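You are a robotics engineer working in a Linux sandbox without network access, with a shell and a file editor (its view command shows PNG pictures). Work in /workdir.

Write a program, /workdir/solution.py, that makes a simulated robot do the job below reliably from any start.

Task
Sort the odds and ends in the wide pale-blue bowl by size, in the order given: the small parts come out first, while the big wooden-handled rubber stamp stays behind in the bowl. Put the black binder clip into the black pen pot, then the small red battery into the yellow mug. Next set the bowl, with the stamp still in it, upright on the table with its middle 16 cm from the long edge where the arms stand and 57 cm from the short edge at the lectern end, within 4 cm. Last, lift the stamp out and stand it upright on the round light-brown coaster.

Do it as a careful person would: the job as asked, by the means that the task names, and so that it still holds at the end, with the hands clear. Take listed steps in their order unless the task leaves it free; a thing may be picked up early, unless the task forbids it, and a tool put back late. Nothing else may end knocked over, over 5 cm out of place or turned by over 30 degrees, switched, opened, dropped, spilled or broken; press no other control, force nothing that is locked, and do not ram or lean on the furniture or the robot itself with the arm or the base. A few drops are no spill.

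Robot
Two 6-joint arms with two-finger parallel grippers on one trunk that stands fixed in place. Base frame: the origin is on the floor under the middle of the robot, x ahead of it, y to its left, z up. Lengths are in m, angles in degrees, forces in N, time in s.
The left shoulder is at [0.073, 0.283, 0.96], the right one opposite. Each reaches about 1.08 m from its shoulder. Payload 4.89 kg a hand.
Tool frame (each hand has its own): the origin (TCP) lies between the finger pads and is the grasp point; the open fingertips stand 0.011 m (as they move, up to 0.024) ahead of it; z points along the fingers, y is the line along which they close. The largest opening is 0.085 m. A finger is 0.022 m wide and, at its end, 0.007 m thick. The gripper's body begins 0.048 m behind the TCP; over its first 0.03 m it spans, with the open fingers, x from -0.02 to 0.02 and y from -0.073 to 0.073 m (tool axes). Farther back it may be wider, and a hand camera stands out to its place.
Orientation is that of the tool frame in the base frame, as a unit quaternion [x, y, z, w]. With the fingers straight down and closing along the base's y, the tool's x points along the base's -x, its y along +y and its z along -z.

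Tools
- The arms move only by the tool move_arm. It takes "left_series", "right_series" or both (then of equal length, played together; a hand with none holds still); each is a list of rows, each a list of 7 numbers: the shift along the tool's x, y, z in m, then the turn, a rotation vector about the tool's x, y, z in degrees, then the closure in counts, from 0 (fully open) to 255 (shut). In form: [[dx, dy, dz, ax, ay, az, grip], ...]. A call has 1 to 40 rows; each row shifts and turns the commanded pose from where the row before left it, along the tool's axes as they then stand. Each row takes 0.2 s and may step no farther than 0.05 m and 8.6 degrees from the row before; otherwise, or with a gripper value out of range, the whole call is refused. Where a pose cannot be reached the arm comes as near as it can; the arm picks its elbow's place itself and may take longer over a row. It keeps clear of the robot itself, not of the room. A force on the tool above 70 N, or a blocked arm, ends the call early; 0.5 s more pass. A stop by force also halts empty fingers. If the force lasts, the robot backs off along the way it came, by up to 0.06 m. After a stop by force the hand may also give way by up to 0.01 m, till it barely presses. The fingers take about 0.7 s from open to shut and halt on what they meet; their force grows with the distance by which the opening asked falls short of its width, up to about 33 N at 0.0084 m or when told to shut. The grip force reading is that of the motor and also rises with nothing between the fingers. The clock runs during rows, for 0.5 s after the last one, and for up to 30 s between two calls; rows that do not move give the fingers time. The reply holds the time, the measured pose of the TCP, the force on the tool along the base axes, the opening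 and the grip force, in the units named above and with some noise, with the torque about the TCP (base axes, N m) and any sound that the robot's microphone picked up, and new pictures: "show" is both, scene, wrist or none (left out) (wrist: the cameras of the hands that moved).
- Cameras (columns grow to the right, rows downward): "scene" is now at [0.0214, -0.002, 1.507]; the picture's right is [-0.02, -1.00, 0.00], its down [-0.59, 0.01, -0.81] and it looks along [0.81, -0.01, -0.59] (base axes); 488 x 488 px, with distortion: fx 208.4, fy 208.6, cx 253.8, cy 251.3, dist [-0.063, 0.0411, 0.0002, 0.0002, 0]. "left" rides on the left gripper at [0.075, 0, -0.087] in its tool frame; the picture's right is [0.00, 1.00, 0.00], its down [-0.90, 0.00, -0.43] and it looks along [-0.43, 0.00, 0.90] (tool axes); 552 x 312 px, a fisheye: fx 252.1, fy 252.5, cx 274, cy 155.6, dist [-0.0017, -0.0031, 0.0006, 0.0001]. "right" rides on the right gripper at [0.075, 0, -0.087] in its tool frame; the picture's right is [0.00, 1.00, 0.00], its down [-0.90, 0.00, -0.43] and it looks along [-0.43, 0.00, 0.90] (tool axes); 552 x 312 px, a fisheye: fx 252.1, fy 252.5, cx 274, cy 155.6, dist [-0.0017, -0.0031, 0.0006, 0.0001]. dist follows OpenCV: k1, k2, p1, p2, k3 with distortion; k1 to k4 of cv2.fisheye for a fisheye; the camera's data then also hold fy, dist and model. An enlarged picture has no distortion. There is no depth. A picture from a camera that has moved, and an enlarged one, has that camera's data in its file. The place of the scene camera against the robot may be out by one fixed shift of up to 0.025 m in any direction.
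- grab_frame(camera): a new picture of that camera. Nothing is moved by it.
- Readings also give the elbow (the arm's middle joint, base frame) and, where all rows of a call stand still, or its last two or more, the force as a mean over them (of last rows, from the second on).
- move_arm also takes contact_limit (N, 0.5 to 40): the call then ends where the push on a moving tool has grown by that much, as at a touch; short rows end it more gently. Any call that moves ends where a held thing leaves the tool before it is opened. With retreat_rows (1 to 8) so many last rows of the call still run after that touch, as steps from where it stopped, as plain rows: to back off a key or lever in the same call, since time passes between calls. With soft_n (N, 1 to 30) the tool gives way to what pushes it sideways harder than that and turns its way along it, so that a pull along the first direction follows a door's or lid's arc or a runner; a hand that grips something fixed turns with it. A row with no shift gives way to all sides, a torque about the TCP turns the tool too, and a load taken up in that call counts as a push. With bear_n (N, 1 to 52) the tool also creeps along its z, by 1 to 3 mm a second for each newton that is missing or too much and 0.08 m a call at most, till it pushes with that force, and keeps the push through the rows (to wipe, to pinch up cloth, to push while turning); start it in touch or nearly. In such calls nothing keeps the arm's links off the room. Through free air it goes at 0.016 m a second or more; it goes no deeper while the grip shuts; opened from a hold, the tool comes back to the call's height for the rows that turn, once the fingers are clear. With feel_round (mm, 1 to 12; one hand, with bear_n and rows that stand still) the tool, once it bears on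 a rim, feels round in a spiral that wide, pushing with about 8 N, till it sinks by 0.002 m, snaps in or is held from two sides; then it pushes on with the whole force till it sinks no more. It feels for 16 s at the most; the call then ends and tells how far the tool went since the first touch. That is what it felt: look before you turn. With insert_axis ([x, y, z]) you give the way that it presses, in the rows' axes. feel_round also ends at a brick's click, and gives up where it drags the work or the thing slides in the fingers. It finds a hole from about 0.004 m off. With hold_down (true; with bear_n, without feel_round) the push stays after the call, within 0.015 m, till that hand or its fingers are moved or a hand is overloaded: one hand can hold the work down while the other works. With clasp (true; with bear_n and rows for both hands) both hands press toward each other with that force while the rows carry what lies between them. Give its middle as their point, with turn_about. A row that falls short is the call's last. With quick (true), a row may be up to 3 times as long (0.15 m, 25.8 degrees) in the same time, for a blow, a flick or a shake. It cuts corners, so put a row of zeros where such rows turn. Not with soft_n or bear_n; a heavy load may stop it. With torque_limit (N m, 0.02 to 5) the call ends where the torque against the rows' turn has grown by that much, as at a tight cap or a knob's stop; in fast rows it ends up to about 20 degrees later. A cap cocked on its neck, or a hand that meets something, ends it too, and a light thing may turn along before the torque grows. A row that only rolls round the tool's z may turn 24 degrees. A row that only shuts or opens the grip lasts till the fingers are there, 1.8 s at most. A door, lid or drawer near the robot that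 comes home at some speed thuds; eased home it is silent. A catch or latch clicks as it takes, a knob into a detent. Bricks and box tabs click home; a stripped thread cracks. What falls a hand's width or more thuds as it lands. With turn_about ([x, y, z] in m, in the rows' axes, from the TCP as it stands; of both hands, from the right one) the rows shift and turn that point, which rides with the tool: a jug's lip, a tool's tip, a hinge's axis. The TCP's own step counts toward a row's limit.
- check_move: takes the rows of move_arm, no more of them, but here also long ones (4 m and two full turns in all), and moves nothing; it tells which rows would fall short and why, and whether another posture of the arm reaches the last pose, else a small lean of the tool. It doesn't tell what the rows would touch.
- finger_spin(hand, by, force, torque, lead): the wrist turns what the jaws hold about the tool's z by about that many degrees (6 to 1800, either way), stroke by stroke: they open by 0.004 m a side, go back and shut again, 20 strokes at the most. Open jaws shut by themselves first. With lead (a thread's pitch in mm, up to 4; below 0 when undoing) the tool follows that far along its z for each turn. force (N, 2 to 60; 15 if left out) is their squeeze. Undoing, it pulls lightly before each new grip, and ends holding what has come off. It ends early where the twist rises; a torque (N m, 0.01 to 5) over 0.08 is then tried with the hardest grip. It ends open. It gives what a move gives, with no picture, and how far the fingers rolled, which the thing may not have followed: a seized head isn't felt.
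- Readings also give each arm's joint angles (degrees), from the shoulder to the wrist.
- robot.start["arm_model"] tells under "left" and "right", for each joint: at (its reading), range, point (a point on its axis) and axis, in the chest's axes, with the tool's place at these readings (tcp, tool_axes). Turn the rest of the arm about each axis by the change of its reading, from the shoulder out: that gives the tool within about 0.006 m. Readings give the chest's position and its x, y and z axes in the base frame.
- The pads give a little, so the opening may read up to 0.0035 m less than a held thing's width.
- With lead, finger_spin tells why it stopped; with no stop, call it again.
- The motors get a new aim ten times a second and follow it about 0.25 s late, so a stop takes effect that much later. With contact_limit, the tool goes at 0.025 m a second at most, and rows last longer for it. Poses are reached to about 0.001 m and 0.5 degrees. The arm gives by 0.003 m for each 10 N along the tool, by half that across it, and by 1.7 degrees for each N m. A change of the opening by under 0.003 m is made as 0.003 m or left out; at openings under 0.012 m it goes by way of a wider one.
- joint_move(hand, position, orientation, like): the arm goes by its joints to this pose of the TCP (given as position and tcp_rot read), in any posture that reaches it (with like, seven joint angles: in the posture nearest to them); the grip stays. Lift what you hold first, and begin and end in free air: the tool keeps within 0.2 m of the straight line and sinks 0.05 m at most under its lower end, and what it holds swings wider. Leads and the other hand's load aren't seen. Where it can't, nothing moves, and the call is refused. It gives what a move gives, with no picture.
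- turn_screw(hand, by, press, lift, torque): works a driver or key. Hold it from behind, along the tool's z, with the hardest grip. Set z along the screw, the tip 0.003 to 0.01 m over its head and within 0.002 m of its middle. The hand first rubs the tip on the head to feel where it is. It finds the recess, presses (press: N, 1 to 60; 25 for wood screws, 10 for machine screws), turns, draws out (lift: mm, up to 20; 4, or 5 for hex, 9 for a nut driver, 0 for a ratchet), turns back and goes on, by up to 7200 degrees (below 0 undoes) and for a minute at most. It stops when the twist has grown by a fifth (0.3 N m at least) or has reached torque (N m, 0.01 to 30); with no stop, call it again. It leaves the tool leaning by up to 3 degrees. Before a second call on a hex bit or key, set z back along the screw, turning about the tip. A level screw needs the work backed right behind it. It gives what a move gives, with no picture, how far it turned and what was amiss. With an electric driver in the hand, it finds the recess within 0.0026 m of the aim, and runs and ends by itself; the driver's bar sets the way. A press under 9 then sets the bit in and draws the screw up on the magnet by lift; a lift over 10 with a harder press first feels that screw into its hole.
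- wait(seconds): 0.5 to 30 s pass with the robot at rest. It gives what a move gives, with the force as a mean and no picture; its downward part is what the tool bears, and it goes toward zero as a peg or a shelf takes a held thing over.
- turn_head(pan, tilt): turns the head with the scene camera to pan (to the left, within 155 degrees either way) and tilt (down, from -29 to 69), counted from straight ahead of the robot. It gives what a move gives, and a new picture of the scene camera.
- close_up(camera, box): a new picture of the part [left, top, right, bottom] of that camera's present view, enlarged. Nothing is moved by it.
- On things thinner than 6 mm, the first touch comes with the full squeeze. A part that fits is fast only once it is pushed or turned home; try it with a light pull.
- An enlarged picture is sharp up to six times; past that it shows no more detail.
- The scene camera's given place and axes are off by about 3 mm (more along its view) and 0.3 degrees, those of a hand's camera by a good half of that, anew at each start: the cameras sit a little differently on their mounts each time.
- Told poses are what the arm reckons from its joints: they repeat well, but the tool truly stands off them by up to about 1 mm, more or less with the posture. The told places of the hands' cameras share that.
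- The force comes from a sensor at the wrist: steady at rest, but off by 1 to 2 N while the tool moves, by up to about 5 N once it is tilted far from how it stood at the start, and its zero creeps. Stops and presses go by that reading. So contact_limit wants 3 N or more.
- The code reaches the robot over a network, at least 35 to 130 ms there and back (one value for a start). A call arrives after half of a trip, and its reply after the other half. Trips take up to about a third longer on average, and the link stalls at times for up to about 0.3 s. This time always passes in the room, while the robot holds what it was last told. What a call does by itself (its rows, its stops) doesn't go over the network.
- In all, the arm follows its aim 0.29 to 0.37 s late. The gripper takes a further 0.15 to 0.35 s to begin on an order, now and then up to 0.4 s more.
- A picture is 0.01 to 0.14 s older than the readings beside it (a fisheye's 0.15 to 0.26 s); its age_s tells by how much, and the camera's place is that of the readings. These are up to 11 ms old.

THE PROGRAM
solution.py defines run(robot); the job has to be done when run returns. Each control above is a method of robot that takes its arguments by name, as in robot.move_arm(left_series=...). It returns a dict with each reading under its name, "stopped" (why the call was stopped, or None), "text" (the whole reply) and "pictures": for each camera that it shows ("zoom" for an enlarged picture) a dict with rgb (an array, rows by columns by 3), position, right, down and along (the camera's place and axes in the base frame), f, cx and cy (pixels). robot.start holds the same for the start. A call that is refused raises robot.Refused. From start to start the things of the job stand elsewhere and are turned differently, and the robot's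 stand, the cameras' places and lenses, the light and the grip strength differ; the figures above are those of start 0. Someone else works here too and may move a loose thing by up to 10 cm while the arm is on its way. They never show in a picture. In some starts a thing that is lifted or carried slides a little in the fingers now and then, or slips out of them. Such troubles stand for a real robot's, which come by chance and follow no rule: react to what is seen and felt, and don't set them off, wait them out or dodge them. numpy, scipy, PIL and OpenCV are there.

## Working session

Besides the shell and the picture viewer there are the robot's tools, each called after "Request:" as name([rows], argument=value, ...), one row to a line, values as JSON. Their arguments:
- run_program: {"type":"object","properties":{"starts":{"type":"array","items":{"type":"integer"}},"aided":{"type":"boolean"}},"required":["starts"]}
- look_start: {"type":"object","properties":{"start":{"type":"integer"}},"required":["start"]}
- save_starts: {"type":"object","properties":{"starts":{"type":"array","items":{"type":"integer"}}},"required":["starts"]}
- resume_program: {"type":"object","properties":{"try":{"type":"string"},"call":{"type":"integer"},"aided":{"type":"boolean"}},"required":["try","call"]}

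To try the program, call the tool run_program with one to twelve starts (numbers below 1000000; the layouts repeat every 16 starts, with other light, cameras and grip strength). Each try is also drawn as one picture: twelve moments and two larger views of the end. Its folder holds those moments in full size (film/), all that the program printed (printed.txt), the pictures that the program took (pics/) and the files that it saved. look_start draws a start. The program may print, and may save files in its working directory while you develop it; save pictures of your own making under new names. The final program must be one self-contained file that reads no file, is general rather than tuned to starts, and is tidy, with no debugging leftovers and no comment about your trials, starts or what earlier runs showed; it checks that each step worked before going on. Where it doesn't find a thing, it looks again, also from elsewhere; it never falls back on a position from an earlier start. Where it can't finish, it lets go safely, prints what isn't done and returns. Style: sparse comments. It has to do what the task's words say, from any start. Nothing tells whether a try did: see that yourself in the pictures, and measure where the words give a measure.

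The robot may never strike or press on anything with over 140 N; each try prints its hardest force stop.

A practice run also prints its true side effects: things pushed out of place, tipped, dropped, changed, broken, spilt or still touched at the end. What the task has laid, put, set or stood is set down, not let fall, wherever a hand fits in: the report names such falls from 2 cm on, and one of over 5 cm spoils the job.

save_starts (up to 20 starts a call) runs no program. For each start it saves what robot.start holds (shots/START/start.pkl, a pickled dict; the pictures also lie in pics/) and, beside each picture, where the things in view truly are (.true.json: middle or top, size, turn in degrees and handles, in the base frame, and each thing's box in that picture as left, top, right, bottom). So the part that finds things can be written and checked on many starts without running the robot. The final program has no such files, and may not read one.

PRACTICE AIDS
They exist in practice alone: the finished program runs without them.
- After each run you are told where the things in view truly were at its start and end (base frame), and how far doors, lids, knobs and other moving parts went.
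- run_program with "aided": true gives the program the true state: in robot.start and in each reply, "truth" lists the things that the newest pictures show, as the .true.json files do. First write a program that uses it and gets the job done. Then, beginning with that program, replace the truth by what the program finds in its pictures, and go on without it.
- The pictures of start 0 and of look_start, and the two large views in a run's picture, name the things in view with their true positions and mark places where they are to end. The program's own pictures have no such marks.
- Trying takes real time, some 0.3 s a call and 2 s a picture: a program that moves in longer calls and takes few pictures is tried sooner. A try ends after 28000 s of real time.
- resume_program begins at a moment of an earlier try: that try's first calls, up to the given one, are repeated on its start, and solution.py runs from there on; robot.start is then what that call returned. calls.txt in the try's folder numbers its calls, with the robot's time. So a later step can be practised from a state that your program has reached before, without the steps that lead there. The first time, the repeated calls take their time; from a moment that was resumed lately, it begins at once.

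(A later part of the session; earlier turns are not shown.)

```bash
cd /workdir; cat src/d_plan.py
```

```text
# ---------------------------------------------------------------- planning

Pinch = namedtuple("Pinch", "width gap give tips z y cost")  # give: how far the fingertips may stay short
Grasp = namedtuple("Grasp", "score hand pose hover gap width")
Aim = namedtuple("Aim", "target poses costs rise")  # without poses, the thing goes into a narrow vessel
Place = namedtuple("Place", "score pose hover")
Touch = namedtuple("Touch", "ways toward lift cost")  # lift: after the fingertips have met the thing or the floor
Nudge = namedtuple("Nudge", "score name press motion lift")
CAMERA_AT = np.array([0.075, 0, -0.087])
CAMERA_BODY = np.array([[0.082, 0, -0.102, 0.028]])
RELEASE, BEST_PLACE = 0.0045, 4
HEADROOM = 0.16  # where nothing is known, what is this high above the table passes over glasses and the like


def without(things, *names):
    return {name: pose for name, pose in things.items() if name not in names}


def apart(a, b):
    return norm((a - b)[..., :2])


def floor_under(things, p):
    floor = np.full(p.shape[:-1], TABLE_Z)
    for name in things.keys() & ROUND.keys():
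        floor = np.where(apart(p, things[name].p) < ROUND[name].radius, TABLE_Z + ROUND[name].floor, floor)
    return floor


def nearer_hand(p):
    return "left" if p[1] > -0.02 else "right"


def reach_cost(hand, poses):
    """Infinite out of reach; otherwise grows near the limits and where the wrist or the camera hangs low."""
    slack, camera = posture(hand, poses).slack, lowest(poses, CAMERA_BODY) - TABLE_Z
    cost = 40 * np.maximum(0.025 - slack, 0) + 25 * np.maximum(HEADROOM + 0.01 - wrist_height(hand, poses), 0)
    return np.where((slack > 0) & (camera > 0.015), cost + 50 * np.maximum(0.06 - camera, 0), np.inf)


def plan_view(hand, now, things, target, distance, balls, unlike=(), reverse=False):
    """A pose from which the hand's camera looks down on the target, from another side than along the unlike sights."""
    tilt, toward, spin, raised = grid([0, 10, 20, 30, 42, 55], range(0, 360, 30), range(0, 360, 20), [2, 12, 24])
    keep = (tilt > 0) | (toward == 0)
    tilt, toward, spin, raised = tilt[keep], toward[keep], spin[keep], raised[keep]
    sight = leaning(tilt, toward)
    R = swing(-Z, sight) @ turn(Z, spin) @ DOWN @ turn(Y, raised)
    rays = target - sight[:, None] * np.arange(0.006, 0.15, 0.008)[:, None]
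    blocked = sum(distance_to(name, things[name], rays).min(1) < 0.004 for name in things.keys() & {"bowl", "pot", "mug"})
    best, least = None, np.inf
    for farther in (0, 0.04, 0.09, 0.16):
        poses = Pose(target - sight * (distance + farther) - R @ CAMERA_AT, R)
        cost = reach_cost(hand, poses) + tilt / 12 + 22 * farther + np.abs(raised - 12) / 40 + 4 * blocked
        cost += np.abs(posture(hand, poses).roll - posture(hand, now).roll) / 250 + angle(R[..., 2], -Z) / 60
        for other in unlike:
            cost += np.maximum(30 - angle(sight, other), 0) / 3
        if reverse:
            cost += 3 * (1 + R[..., 0] @ now.R[:, 0])
        cost += 40 * np.maximum(TABLE_Z + HEADROOM - lowest(poses, balls[::5]), 0)
        order = np.argsort(cost)[:120]
        some = pick_out(poses, order)
        clear = (clearance(some, balls, things) > 0.02) & (lowest(some, balls) > TABLE_Z + 0.11)
        for i in order[clear & np.isfinite(cost[order])][:1]:
            if cost[i] < least:
                best, least = pick_out(poses, i), cost[i]
    return best


def rim_pinches(pose):
    shape, (around,) = ROUND["bowl"], grid(range(0, 360, 10))
    slope = np.degrees(np.arctan2(shape.radius - shape.foot, shape.height))
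    z = leaning(np.full_like(around, slope), around)
    rim = heading(around) * (shape.radius + shape.inner) / 2 + shape.height * Z
    return [Pinch(0.005, 0.025, 0.0085, apply(pose, rim + 0.038 * z), z, heading(around), 0 * around)]


def face_pinches(width, gap, give, y, points, depth, pitches, rolls, costs):
    """Pinches across two faces with the normal y, the fingertips going that deep past each of the points."""
    if abs(y[2]) > 0.75:
        return []
    pitch, roll, i = grid(pitches, rolls, range(len(points)))
    down, i = unit(-Z + y * y[2]), i.astype(int)
    z = turn(y, pitch) @ turn(np.cross(y, down), roll) @ down
    cost = np.abs(pitch) / 60 + np.abs(roll) * (0.015 + width) + costs[i]
    return [Pinch(width, gap, give, points[i] + depth * z, z, np.tile(y, (len(z), 1)), cost)]


def stamp_pinches(pose):
    """By the knob, or, where the stamp has fallen over, by its block too."""
    fallen = pose.R[2, 2] < 0.9
    lean, toward = grid([0, 15, *range(25, 150 if fallen else 70, 8)], range(0, 360, 15))
    z, y = leaning(lean, toward) @ pose.R.T, heading(toward + 90) @ pose.R.T
    found = [Pinch(0.030, 0.05, 0.019, apply(pose, KNOB + 0.024 * z @ pose.R), z, y, 2 * np.abs(y[:, 2]))]
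    for axis, width, *spots in BLOCK_FACES if fallen else []:
        points = apply(pose, np.column_stack(grid(*spots)) * MM)
        found += face_pinches(width, width + 0.016, 0.004, pose.R[:, axis], points, 0.007,
                              range(-63, 64, 7), (-14, 0, 14), np.full(len(points), 0.5))
    return found


def pinches_along(pose, width, y, offsets, depth, roll=16, cost=0.0, play=0.011):
    points = pose.p + offsets[:, None] * MM * pose.R[:, 1]
    return face_pinches(width, width + play, 0.0085, y, points, depth, range(-48, 49, 4), range(-roll, roll + 1, 4),
                        cost + (offsets / 20) ** 2)


def battery_pinches(pose):
    if abs(pose.R[2, 1]) < 0.9:
        return pinches_along(pose, 0.0143, unit(np.cross(pose.R[:, 1], Z)), np.arange(-22, 23, 2), 0.009)
    return [pinch for y in heading(np.arange(0, 180, 20)) for pinch in pinches_along(pose, 0.0143, y, np.zeros(1), 0.009)]


def clip_pinches(pose):
    """By the body's flanks or ends, or across the wire loop."""
    x, _, z = pose.R.T
    found = pinches_along(pose, 0.016, z, np.arange(-8, 1, 2), 0.008)
    for play, cost in ((0.011, 0), (0.005, 3)):
        found += pinches_along(pose, 0.032, x, np.arange(-6, 9, 2), 0.008, 16, cost, play)
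        found += pinches_along(pose, 0.0145, x, np.arange(25, 32, 3), 0.006, 4, cost, play)
    return found


def fingertip_ways(width, point, depth, closings):
    return [way for y in closings for way in face_pinches(width, 0.008, 0.006, y, point[None], depth,
                                                          range(-40, 41, 8), range(-40, 41, 5), np.zeros(1))]


def touches(name, pose, floor):
    """Ways to shift a thing: the stamp by its knob, the battery straddled so that it cannot roll, the clip by a side."""
    if name == "stamp":
        return [Touch(stamp_pinches(pose), None, 0.004, 0)]
    if name == "battery":
        across = unit(np.cross(pose.R[:, 1] + MM * X, Z))
        astride = fingertip_ways(0.008, pose.p, -0.005, [across])
        return [Touch(astride, toward, -0.0012, cost) for toward, cost in ((across, 0), (-across, 0), (None, 5))]
    closings = heading(np.degrees(np.arctan2(pose.R[1, 0], pose.R[0, 0])) + np.array([0, 90]))
    found, balls = [], placed(pose, thing_balls(name))
    for normal in np.vstack([pose.R.T, -pose.R.T]):
        if abs(normal[2]) < 0.5:
            out = unit(normal * [1, 1, 0])
            height = floor + (0.009 if normal @ pose.R[:, 1] > 0.9 else 0.002)  # in front, above the loop
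            far = ((balls[:, :3] - pose.p) @ out + balls[:, 3])[balls[:, 2] + balls[:, 3] > height].max() + 0.014
            spot = on_table(pose.p + far * out, height - TABLE_Z)
            found.append(Touch(fingertip_ways(0.0, spot, 0.0, closings), -out, 0.0015, 100 * (far - 0.025)))
    return found


def pinches(name, pose):
    return {"clip": clip_pinches, "battery": battery_pinches, "bowl": rim_pinches, "stamp": stamp_pinches}[name](pose)


def withdrawn(name, poses, balls):
    """Where the hand stands before it comes to a thing, and after it has left it."""
    z = poses.R[..., 2]
    out = unit(Z - z) if name == "stamp" else -z
    rise = np.maximum(TABLE_Z + 0.105 - lowest(poses, balls), 0.05) / np.maximum(out[..., 2], 0.3)
    return shifted(poses, out * rise[..., None])


def plan_grasps(hand, name, things, ways, count, missed, least_room=-0.002):
    """The best grasps, by their clearance on the way in and by the arm's reach, and unlike those that missed."""
    target, others, grasps = things[name], without(things, name), []
    floor = TABLE_Z if name == "bowl" else floor_under(others, target.p)
    for width, gap, give, tips, z, y, cost in ways:
        balls = hand_balls(gap)
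        tips, cost = np.vstack([tips, tips]), np.tile(cost, 2)
        R = frame(np.vstack([z, z]), np.vstack([y, -y]))
        z = R[..., 2]
        poses = Pose(tips - z * tip_depth(width), R)
        sunk = floor + 0.002 + tip_depth(width) - tip_depth(gap) - lowest(poses, balls)
        back = np.maximum(sunk, 0) / np.maximum(-z[:, 2], 0.1)
        poses = shifted(poses, -z * back[:, None])
        hover = withdrawn(name, poses, balls)
        cost = cost + reach_cost(hand, poses) + reach_cost(hand, hover) + 150 * np.maximum(back - 0.004, 0)
        cost += np.abs(posture(hand, poses).roll) / 500
        for other in missed:
            cost += 2 * (norm(poses.p - other.p) < 0.006) * (angle(z, other.R[:, 2]) < 10)
        ok = np.flatnonzero(np.isfinite(cost) & (back < give) & (z[:, 2] < -0.3))
        wanted = 0.012 if name in ("bowl", "stamp") else 0.007
        room = np.minimum(clearance(pick_out(poses, ok), balls, others), wanted)
        value = room / wanted * 7 - cost[ok]
        order = np.argsort(-value)[:max(150, 3 * count)]
        ok, room = ok[order], room[order]
        for k in (0.1, 0.25, 0.45, 0.7, 1):
            way = shifted(pick_out(poses, ok), k * (hover.p - poses.p)[ok])
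            room = np.minimum(room, clearance(way, balls, others))
        if name in SOLID and gap > width:
            room = np.minimum(room, 10 * clearance(pick_out(poses, ok), balls, {name: target}) - 0.003)
        room = np.minimum(room, wrist_clearance(hand, pick_out(poses, ok), others) - 0.01)
        grasps += [Grasp(r / wanted * 7 - cost[i], hand, pick_out(poses, i), pick_out(hover, i), gap, width)
                   for i, r in zip(ok, room) if r > least_room]
    return sorted(grasps, key=lambda g: -g.score)[:count]


def ease(hand, name, things):
    """Roughly, how well a small thing can be taken where it lies, and how much room it has."""
    pose = things[name]
    ways = [Pinch(*way[:3], *(a[::7] for a in way[3:])) for way in pinches(name, pose)]
    grasps = plan_grasps(hand, name, things, ways, 1, [], -0.02)
    room = clearance(pose, thing_balls(name), without(things, name))
    return max([grasp.score for grasp in grasps] + [-20]) + 100 * min(room, 0.03)


def nudges(name, things, allowed, tried):
    """Ways to shift and turn a thing along clear paths, unlike those that were tried."""
    pose, others = things[name], without(things, name)
    toward, length, twist = grid(range(0, 360, 20), (0.015, 0.03, 0.045), range(-40, 41, 20) if name != "battery" else [0])
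    shifts = heading(toward) * length[:, None]

    def motions(k=1.0):
        R = turn(Z, k * twist)
        return Pose(pose.p + k * shifts - R @ pose.p, R)

    def room_along(start, balls, obstacles):
        return np.array([clearance(compose(motions(k), start), balls, obstacles) for k in (0, 0.3, 0.6, 1)])

    room = room_along(pose, thing_balls(name), without(others, "battery") if name == "clip" else others)
    clear = (room.min(0) > min(room[0, 0], 0.002) - 0.002) & (room[-1] > 0.004) & allowed(pose.p + 2 * shifts)
    shifts, twist = shifts[clear], twist[clear]
    options = [Nudge(-np.inf, name, None, motion, 0) for motion in map(Pose, *motions())]
    for hand, touch in itertools.product(SIDE if options else [], touches(name, pose, floor_under(others, pose.p))):
        for press in plan_grasps(hand, name, things, touch.ways, 8, []):
            ends = compose(motions(), press.pose)
            ways = ends.p - press.pose.p
            askew = 0 if touch.toward is None else angle(ways, turn(Z, twist / 2) @ touch.toward) + np.abs(twist) / 2
            free = room_along(press.pose, hand_balls(press.gap), others).min(0)
            value = press.score + 1000 * np.minimum(free - 0.004, 0) - 20 * norm(shifts) - np.abs(twist) / 40 - touch.cost
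            value -= reach_cost(hand, ends) + np.maximum(askew - 20, 0) / 5
            value -= 4 * sum(norm(press.pose.p - other.p) < 0.008 for other in tried)
            able = (free > -0.002) & (askew < 45) & (name == "stamp" or np.abs(twist) < 1500 * norm(ways))
            options = [Nudge(v, name, press, old.motion, touch.lift) if v > old.score and ok else old
                       for v, ok, old in zip(value, able, options)]
    return sorted((nudge for nudge in options if nudge.press), key=lambda nudge: -nudge.score)[:80]


def plan_nudge(taker, name, things, options):
    """Of these nudges, the one after which the hand gets at the small thing best."""
    now, best = ease(taker, name, things), None
    for nudge in options:
        gain = ease(taker, name, {**things, nudge.name: compose(nudge.motion, things[nudge.name])}) - now
        if gain > 0.5 and (not best or nudge.score + gain > best.score):
            best = nudge._replace(score=nudge.score + gain)
    return best


def plan_insertion(hand, now, name, held, width, things, vessel):
    """The pose that takes the held thing deepest into a vessel too narrow for the whole hand."""
    shape, at = ROUND[vessel], things[vessel].p
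    balls = with_load(width + RELEASE, name, held)
    load = thing_balls(name)
    lean, toward, yaw = grid([0, 8, 16, 24, 32, 42], range(0, 360, 30), range(0, 360, 20))
    keep = (lean > 0) | (toward == 0)
    R = swing(-Z, leaning(lean[keep], toward[keep])) @ turn(Z, yaw[keep]) @ DOWN
    rough = Pose(at + shape.height * Z - 0.02 * R[..., 2], R)
    R = R[posture(hand, rough).slack > -0.02]
    if not len(R):
        return None
    points = balls[:, :3] @ np.swapaxes(R, 1, 2)
    low = points[:, -len(load):, :2]
    middle = (low.min(1) + low.max(1)) / 2
    tips = R[:, :2, 2] * 0.005
    best = None
    for share in (0, 0.35, 0.7, 1):
        centre = middle + share * (tips - middle)
        outward = norm(points[..., :2] - centre[:, None]) + balls[:, 3] - (shape.inner - 0.003)
        spare = -outward[:, -len(load):].max(1)
        bulge = np.sqrt(np.maximum((balls[:, 3] + 0.003) ** 2 - np.maximum(balls[:, 3] + 0.003 - outward, 0) ** 2, 0))
        height = np.where(outward > 0, shape.height + bulge - points[..., 2], 0).max(1)
        bottom = (points[..., 2] - balls[:, 3]).min(1)
        height = np.maximum(height, shape.floor + 0.003 - bottom)
        poses = Pose(at + np.column_stack([-centre, height]), R)
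        hover = shifted(poses, np.maximum(shape.height + 0.025 - height - bottom, 0)[:, None] * Z)
        fall = compose(poses, held).p[:, 2] - at[2] - shape.floor
        cost = 100 * fall + reach_cost(hand, poses) + reach_cost(hand, hover) + angle(R[..., 2], -Z) / 60
        cost += np.abs(posture(hand, poses).roll - posture(hand, now).roll) / 300 + 600 * np.maximum(0.002 - spare, 0)
        order = np.argsort(cost)[:40]
        some = pick_out(poses, order)
        others = without(things, vessel, name)
        clear = np.minimum(clearance(some, balls, others), wrist_clearance(hand, some, others)) > 0.008
        for i in order[clear & np.isfinite(cost[order]) & (spare[order] > -0.002)][:1]:
            if best is None or -cost[i] > best.score:
                best = Place(-cost[i], pick_out(poses, i), pick_out(hover, i))
    return best


def plan_setting(hand, name, held, gap, things, wanted, costs, rise):
    """The best of the wanted poses (with their costs) for setting the held thing down."""
    poses = compose(wanted, inverse(held))
    hover = shifted(poses, rise * Z)
    cost = costs + reach_cost(hand, poses) + reach_cost(hand, hover)
    order = np.argsort(cost)[:80]
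    order = order[np.isfinite(cost[order])]
    if not len(order):
        return None
    others = without(things, name, *(["coaster"] if name == "stamp" else []), *(["stamp"] if name == "bowl" else []))
    some, balls = pick_out(poses, order), with_load(gap, name, held)
    room = np.minimum(clearance(some, balls, others), clearance(pick_out(hover, order), balls, others))
    room = np.minimum(room, wrist_clearance(hand, some, others) - 0.01)
    above = lowest(some, hand_balls(gap)) > floor_under(without(things, name), wanted.p[order]) + 0.0015
    value = np.where(above & (room > 0.004), BEST_PLACE * np.minimum(room / 0.02, 1) - cost[order], -np.inf)
    i = order[np.argmax(value)]
    return Place(value.max(), pick_out(poses, i), pick_out(hover, i)) if np.isfinite(value.max()) else None


def plan_placing(name, grasp, held, things, aim):
    if aim.poses:
        return plan_setting(grasp.hand, name, held, grasp.gap, things, aim.poses, aim.costs, aim.rise)
    return plan_insertion(grasp.hand, grasp.hover, name, held, grasp.width, things, aim.target)


def within_reach(hand, pose):
    base = np.array([0.06, 0.42 * SIDE[hand], pose.p[2]])
    for _ in range(30):
        if posture(hand, pose).slack > 0.003:
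            break
        pose = shifted(pose, 0.005 * unit(base - pose.p))
    return pose


def plan_route(hand, start, goal, balls, things, heights, margin=0.015):
    """Corners of a way up, across and down, at the first of these heights that is clear."""
    best = None
    ends = min(clearance(start, balls, things), clearance(goal, balls, things))
    for height in heights:
        for swerve in (0, 0.06, -0.06, 0.12, -0.12):
            corners = [start, goal]
            if swerve:
                half = pick_out(between(hand, start, goal, [0.5]), 0)
                corners.insert(1, shifted(half, swerve * unit(np.cross(Z, goal.p - start.p))))
            raised = [shifted(c, max(TABLE_Z + height - lowest(c, balls), 0) * Z) for c in corners]
            sag = max(TABLE_Z + height - lowest(route(hand, raised, 0.05, 15), balls).min(), 0)
            corners = [start, *(within_reach(hand, shifted(c, sag * Z)) for c in raised), goal]
            way = route(hand, corners, 0.012, 6)
            room = min(clearance(way, balls, things).min(), wrist_clearance(hand, way, things).min(),
                       lowest(way, balls).min() - TABLE_Z + 0.01)
            if posture(hand, way).slack.min() < -0.004:
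                room -= 0.1
            if room > min(margin, ends - 0.002):
                return corners
            if best is None or room > best[0]:
                best = room, corners
    return best[1]
```

```bash
cd /workdir; cat src/e_arms.py src/e_eyes.py src/e_scout.py
```

```text
# ---------------------------------------------------------------- the arms

Load = namedtuple("Load", "name held gap")


class Setback(Exception):
    """A step went amiss and can be tried again."""


class Lost(Setback):
    """The held thing has left the fingers; its name and its last pose are given."""


class Arms:
    def __init__(self, robot):
        self.robot, self.state = robot, robot.start
        self.grip = {hand: 0 for hand in SIDE}
        self.load = {hand: None for hand in SIDE}

    def pose(self, hand):
        return Pose(np.array(self.state[hand + "_position"], float),
                    Rotation.from_quat(self.state[hand + "_tcp_rot"]).as_matrix())

    def gap(self, hand):
        return self.state[hand + "_finger_gap"]

    def balls(self, hand):
        load = self.load[hand]
        return with_load(self.gap(hand), load.name, load.held) if load else hand_balls(self.gap(hand))

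    def send(self, hand, rows, **options):
        self.state = self.robot.move_arm(**{hand + "_series": rows}, **options)
        load, stopped = self.load[hand], self.state["stopped"]
        if load and (self.gap(hand) < 0.3 * load.gap or "left the tool" in (stopped or "")):
            self.load[hand] = None
            raise Lost(load.name, compose(self.pose(hand), load.held))
        return stopped

    def follow(self, hand, corners, step=0.04, degrees=8.0, **options):
        """Moves through the corners with soft ends; tells why it was stopped, if it was."""
        here = self.pose(hand)
        way = route(hand, [here, *corners], step / 8, degrees / 8)
        marks, n = [0], len(way.p)
        while marks[-1] < n:
            left = n - marks[-1]
            marks.append(marks[-1] + min(left, 8, 3 * len(marks), max(2, left // 2)))
        rows = []
        for i in marks[1:]:
            to = pick_out(way, i - 1)
            move = compose(inverse(here), to)
            rows.append([*move.p.tolist(), *Rotation.from_matrix(move.R).as_rotvec(degrees=True).tolist(), self.grip[hand]])
            here = to
        if not options:
            rows.append([0.0] * 6 + [self.grip[hand]])
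        for i in range(0, len(rows), 40):
            stopped = self.send(hand, rows[i:i + 40], **options)
            if stopped:
                return stopped
        return None

    def feel(self, hand, goal, limit=4.0):
        """Moves slowly to the goal; true if it touched something on the way."""
        return bool(self.follow(hand, [goal], 0.016, contact_limit=limit))

    def travel(self, hand, goal, things, heights=(HEADROOM, 0.2), step=0.04):
        for _ in range(3):
            here = self.pose(hand)
            off = norm(goal.p - here.p), Rotation.from_matrix(here.R.T @ goal.R).magnitude()
            if off[0] < 0.002 and off[1] < 0.015:
                return True
            near = off[0] < 0.07 and off[1] < 0.6
            corners = plan_route(hand, here, goal, self.balls(hand), things, (0.0, *heights) if near else heights)
            self.follow(hand, corners[1:], step)
        return norm(goal.p - self.pose(hand).p) < 0.004

    def open(self, hand, gap):
        self.load[hand] = None
        self.grip[hand] = int(np.clip(round(SHUT * (1 - gap / WIDE_OPEN)), 0, SHUT))
        self.send(hand, [[0.0] * 6 + [self.grip[hand]]])

    def shut(self, hand, width):
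        """Closes in small steps, so as not to flick the thing, and then with full force."""
        steps = range(self.grip[hand] + 11, int(SHUT * (1 - (width - 0.004) / WIDE_OPEN)), 11)
        counts = [c for c in steps if c < SHUT - 10]
        self.grip[hand] = SHUT
        self.send(hand, [[0.0] * 6 + [c] for c in counts + [SHUT] * 4])
# ---------------------------------------------------------------- the eyes

def camera_pose(view):
    return Pose(np.array(view["position"], float), np.column_stack([view["right"], view["down"], view["along"]]))


class Eyes:
    def __init__(self, robot, arms):
        self.robot, self.arms = robot, arms
        self.views = dict(robot.start["pictures"])
        self.mount = {hand: compose(inverse(arms.pose(hand)), camera_pose(self.views[hand])) for hand in SIDE}
        self.error = {hand: None for hand in SIDE}

    def zoom(self, camera, where, target, radius):
        view = self.views[camera]
        size = np.array(view["rgb"].shape[1::-1])
        ray = (target - where.p) @ where.R
        spot = unit(ray[:2]) * np.radians(angle(ray, Z)) if camera in SIDE else ray[:2] / ray[2]
        middle = np.clip(view["f"] * spot + [view["cx"], view["cy"]], 20, size - 20)
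        half = np.clip(view["f"] * radius / norm(ray), 46, 190)
        box = np.clip([middle - half, middle + half], 0, size)
        return self.robot.close_up(camera=camera, box=box.astype(int).ravel().tolist())["pictures"]["zoom"]

    def from_head(self, targets, radius):
        self.views["scene"] = self.robot.turn_head(pan=0, tilt=42)["pictures"]["scene"]
        return [Picture(self.zoom("scene", camera_pose(self.views["scene"]), target, radius)) for target in targets]

    def from_hand(self, hand, target, radius):
        pose = self.arms.pose(hand)
        picture = Picture(self.zoom(hand, compose(pose, self.mount[hand]), target, radius))
        picture = picture.behind(placed(pose, self.arms.balls(hand)), 0.002)
        picture.hand, picture.tool = hand, pose.R
        if self.error[hand] is not None:
            picture.position += pose.R @ self.error[hand]
        return picture

    def calibrate(self, hand, pictures, bowl):
        """Finds how far the camera sits off its told place, from views of the bowl with the hand turned round."""
        fits = [refine(LOOKS["bowl"], [picture], single(bowl), 0.008, FLOATS) for picture in pictures]
        system = np.vstack([np.hstack([-picture.tool, UPRIGHT[:, :2]]) for picture in pictures] + [0.2 * np.eye(3, 5)])
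        seen = np.concatenate([fit.pose.p - bowl.p for fit in fits] + [np.zeros(3)])
        solution = np.linalg.lstsq(system, seen, rcond=None)[0]
        if all(credible("bowl", fit) for fit in fits) and norm(solution[:3]) < 0.008 and norm(system @ solution - seen) < 0.004:
            self.error[hand] = solution[:3]
            for picture in pictures:
                picture.position += picture.tool @ solution[:3]
# ---------------------------------------------------------------- finding things

class Stuck(Exception):
    """The job cannot go on."""


STRAY = {"clip": 0.2, "battery": 0.65, "stamp": 0.4}  # how far from where it was last known a thing can have got


class Scout:
    """Keeps track of where things are, by taking the hands' cameras to them."""

    def __init__(self, robot, arms):
        self.arms, self.eyes = arms, Eyes(robot, arms)
        self.things, self.table, self.unseen = {}, None, set(SOLID)

    def obstacles(self, hand):
        load = self.arms.load[hand]
        return without(self.things, load.name, *self.within(load.name)) if load else self.things

    def is_in(self, name, vessel):
        return (name in self.things and vessel in self.things
                and apart(middle_of(name, self.things[name]), self.things[vessel].p) < ROUND[vessel].radius - 0.004)

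    def within(self, vessel):
        return [name for name in SOLID if vessel in ROUND and self.is_in(name, vessel)]

    def put(self, name, pose):
        for inside in self.within(name):
            self.things[inside] = compose(compose(pose, inverse(self.things[name])), self.things[inside])
        self.things[name] = pose

    def park(self, hand):
        return self.arms.travel(hand, Pose(PARKING * [1, SIDE[hand], 1], DOWN), self.obstacles(hand))

    def go(self, hand, pose, heights=(HEADROOM, 0.2), step=0.04):
        for other in SIDE.keys() - {hand}:
            self.park(other)
        return self.arms.travel(hand, pose, self.obstacles(hand), heights, step)

    def look(self, hand, target, distance, radius, **wishes):
        """A picture of the target by that hand, or by the other if it is out of reach and nothing is held."""
        for hand in [hand] if self.arms.load[hand] else sorted(SIDE, key=lambda other: other != hand):
            pose = plan_view(hand, self.arms.pose(hand), self.obstacles(hand), target, distance, self.arms.balls(hand), **wishes)
            if pose is not None:
                self.go(hand, pose)
                return self.eyes.from_hand(hand, target, radius)
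        return None

    def look_again(self, first, target, radius, **wishes):
        other = self.look(first.hand, target, 0.22, radius, unlike=[unit(target - first.position)], **wishes)
        return [first, other] if other else [first]

    def on_top(self, points, margin=0.0):
        x, y = np.moveaxis(apply(inverse(self.table), points)[..., :2], -1, 0)
        return (x > margin) & (x < TABLE_DEPTH - margin) & (y < -margin)

    def top_only(self, picture, place, radius):
        around = disc(on_table(place), radius, 0.01)
        return picture.masked(around[self.on_top(around, -0.005)], keep=True)

    def sweep(self, hand, first, reach=np.inf):
        """Wide views of the table, outward from the first place."""
        x, y = grid(np.arange(0.1, 0.6, 0.2), np.arange(-1.5, -0.05, 0.2))
        places = apply(self.table, np.column_stack([x, y, 0 * x]))
        places = places[apart(places, first) < reach + 0.08]
        for place in [on_table(first), *places[np.argsort(apart(places, first))]]:
            picture = self.look(hand if self.arms.load[hand] else nearer_hand(place), place, 0.34, 0.2)
            if picture:
                yield picture, place

    def survey(self):
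        for hand in SIDE:
            self.park(hand)
        self.find_table()
        self.park("left")
        targets = [apply(self.table, np.array([[0.3, y, 0]]))[0] for y in (-0.35, -0.75, -1.15)]
        pictures = self.eyes.from_head(targets, 0.33)
        for name in ("bowl", "mug", "pot", "coaster", "tall glass", "glass"):
            fits = [fit_round(name, picture, target, 0.4, self.on_top) for picture, target in zip(pictures, targets)]
            fits = [fit for fit in fits if credible(name, fit)]
            if fits:
                pose = self.things[name] = max(fits, key=merit).pose
                pictures = [picture.masked(apply(pose, LOOKS[name].lines.at * 1.08)) for picture in pictures]

    def find_table(self):
        """Measures the table's near corner at the lectern end, which is to the robot's left."""
        for xy in ((0.62, 0.76), (0.62, 0.6), (0.5, 0.9), (0.75, 0.9), (0.45, 0.65)):
            corner = self.look("left", on_table(xy), 0.42, 0.32)
            fit = fit_table([corner], on_table(xy)) if corner else None
            if credible("table", fit):
                edge = self.look("left", apply(fit.pose, np.array([[0.03, -FROM_SHORT_EDGE, 0]]))[0], 0.42, 0.32)
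                fit = refine(LOOKS["table"], [corner, edge] if edge else [corner], single(fit.pose), 0.008, RESTS, 0.001)
                if credible("table", fit):
                    self.table = fit.pose
                    return
        raise Stuck("the corner of the table is not to be seen")

    def notice(self, name, picture, middle, radius):
        fit = fit_round(name, self.clear_view(name, picture), middle, radius, self.on_top) if picture else None
        if credible(name, fit):
            self.put(name, self.things.get(name, fit.pose)._replace(p=fit.pose.p))
        return credible(name, fit)

    def clear_view(self, name, picture):
        if name == "coaster":
            for other in self.things.keys() & {"bowl", "pot", "mug"}:
                picture = picture.masked(apply(self.things[other], LOOKS[other].lines.at))
        return picture

    def find_round(self, hand, name):
        """Returns a close picture from above, with the thing in its middle."""
        def close_look():
            for _ in range(3):
                aim = self.things[name].p
                picture = self.look(hand, aim + 0.6 * ROUND[name].height * Z, 0.22, ROUND[name].radius + 0.035)
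                if not self.notice(name, picture, aim, 0.11):
                    break
                at = self.things[name].p
                if apart(at, aim) < 0.025:
                    self.things[name] = Pose(at, handle_turn(picture, at) if name == "mug" else UPRIGHT)
                    return picture
            return None

        picture = close_look() if name in self.things else None
        if picture:
            return picture
        for wide, place in self.sweep(hand, self.things[name].p if name in self.things else self.arms.pose(hand).p):
            picture = self.notice(name, wide, place, 0.2) and close_look()
            if picture:
                return picture
        raise Stuck(f"the {name} is not to be seen")

    def look_into_bowl(self, hand, wanted, share=1.0):
        """Finds the bowl and, of the wanted things, those that are in it."""
        for _ in range(3):
            above = self.find_round(hand, "bowl")
            bowl, fresh = self.things["bowl"], self.eyes.error[above.hand] is None
            pictures = self.look_again(above, bowl.p + 0.03 * Z, 0.1, reverse=fresh)
            if fresh and len(pictures) == 2 and pictures[1].hand == above.hand:
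                self.eyes.calibrate(above.hand, pictures, bowl)
            fits = [refine(LOOKS["bowl"], [picture], single(bowl), 0.004, SLIDES) for picture in pictures]
            if credible("bowl", fits[-1]) and apart(fits[0].pose.p, fits[-1].pose.p) < 0.008:
                break
        self.put("bowl", Pose(np.mean([fit.pose.p for fit in fits], 0), UPRIGHT))
        rim = self.things["bowl"].p + ring(ROUND["bowl"].inner, ROUND["bowl"].height, 24)
        inside, found = [picture.masked(rim, keep=True) for picture in pictures], []
        for name in sorted(wanted, reverse=True):
            fit = fit_small(name, pictures if name == "stamp" else inside, self.things, self.things["bowl"].p, 0.066)
            if credible(name, fit, share):
                self.things[name] = fit.pose
                self.unseen.discard(name)
                found.append(name)
                if name == "stamp":
                    inside = [picture.behind(placed(fit.pose, thing_balls(name)), 0.0015) for picture in inside]
        return found

    def look_into(self, hand, name, vessel):
        """Whether the thing is in the pot or the mug: it shows as sharp edges on the plain floor, or by its red."""
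        picture, shape = self.find_round(hand, vessel), ROUND[vessel]
        at = self.things[vessel].p
        mouth = picture.masked(at + ring(shape.inner - 0.003, shape.height, 24), keep=True)
        floor = mouth.masked(at + ring(shape.inner - 0.007, shape.floor, 24), keep=True)
        pixel = norm(at - picture.position) / picture.f / MM
        edges = floor.free[norm(picture.edges) > 0.85].sum() * pixel
        red = (mouth.free * picture.colours["red"]).sum() * pixel ** 2
        there = edges > 100 or (name == "battery" and red > 25)
        if there:
            self.things[name] = pick_out(lying(name, on_table(at, shape.floor)[None], UPRIGHT[None]), 0)
        return there

    def look_at(self, hand, name, place):
        """Whether the thing lies or stands in the open near this place."""
        for _ in range(2):
            above = self.look(hand, place + 0.02 * Z, 0.22, 0.085)
            if not above:
                break
            pictures = [self.top_only(picture, place, 0.16) for picture in self.look_again(above, place + 0.02 * Z, 0.085)]
            fit = fit_small(name, pictures, self.things, place, 0.055)
            seen = on_table(middle_of(name, fit.pose))
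            if credible(name, fit) and apart(seen, place) < 0.04:
                self.things[name] = fit.pose
                return True
            if not credible(name, fit, 0.75) or apart(seen, place) < 0.02:
                break
            place = seen
        return False

    def find_small(self, hand, name):
        """Looks where the thing was last known to be, and from there outward."""
        if name not in self.things:
            self.things[name] = self.things.get("bowl", self.arms.pose(hand))
        last = on_table(middle_of(name, self.things[name]))
        others = sorted({*self.within("bowl"), *self.unseen} - {name})

        def in_vessel(vessel):
            if vessel == "bowl":
                return name in self.look_into_bowl(hand, [name, *others])
            if vessel == "coaster":
                self.find_round(hand, vessel)
                return self.look_at(hand, name, self.things[vessel].p)
            return self.look_into(hand, name, vessel)

        def possible(points):
            return self.on_top(points) & (apart(points, last) < STRAY[name])

        homes = [vessel for vessel in (TARGET[name], "bowl") if vessel in self.things]
        near = [vessel for vessel in homes if apart(last, self.things[vessel].p) < ROUND[vessel].radius + 0.04]
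        del self.things[name]
        if any(in_vessel(vessel) for vessel in near):
            return
        for n, (picture, place) in enumerate(self.sweep(hand, last, STRAY[name])):
            for spot in spots_like(name, self.top_only(picture, place, 0.28), self.things, place, 0.18, possible):
                if self.look_at(picture.hand, name, spot):
                    return
            if n == 0 and any(in_vessel(vessel) for vessel in homes):
                return
        if not any(name in self.look_into_bowl(either, [name, *others], 0.75) for either in SIDE):
            raise Stuck(f"the {name} is not to be seen")
```

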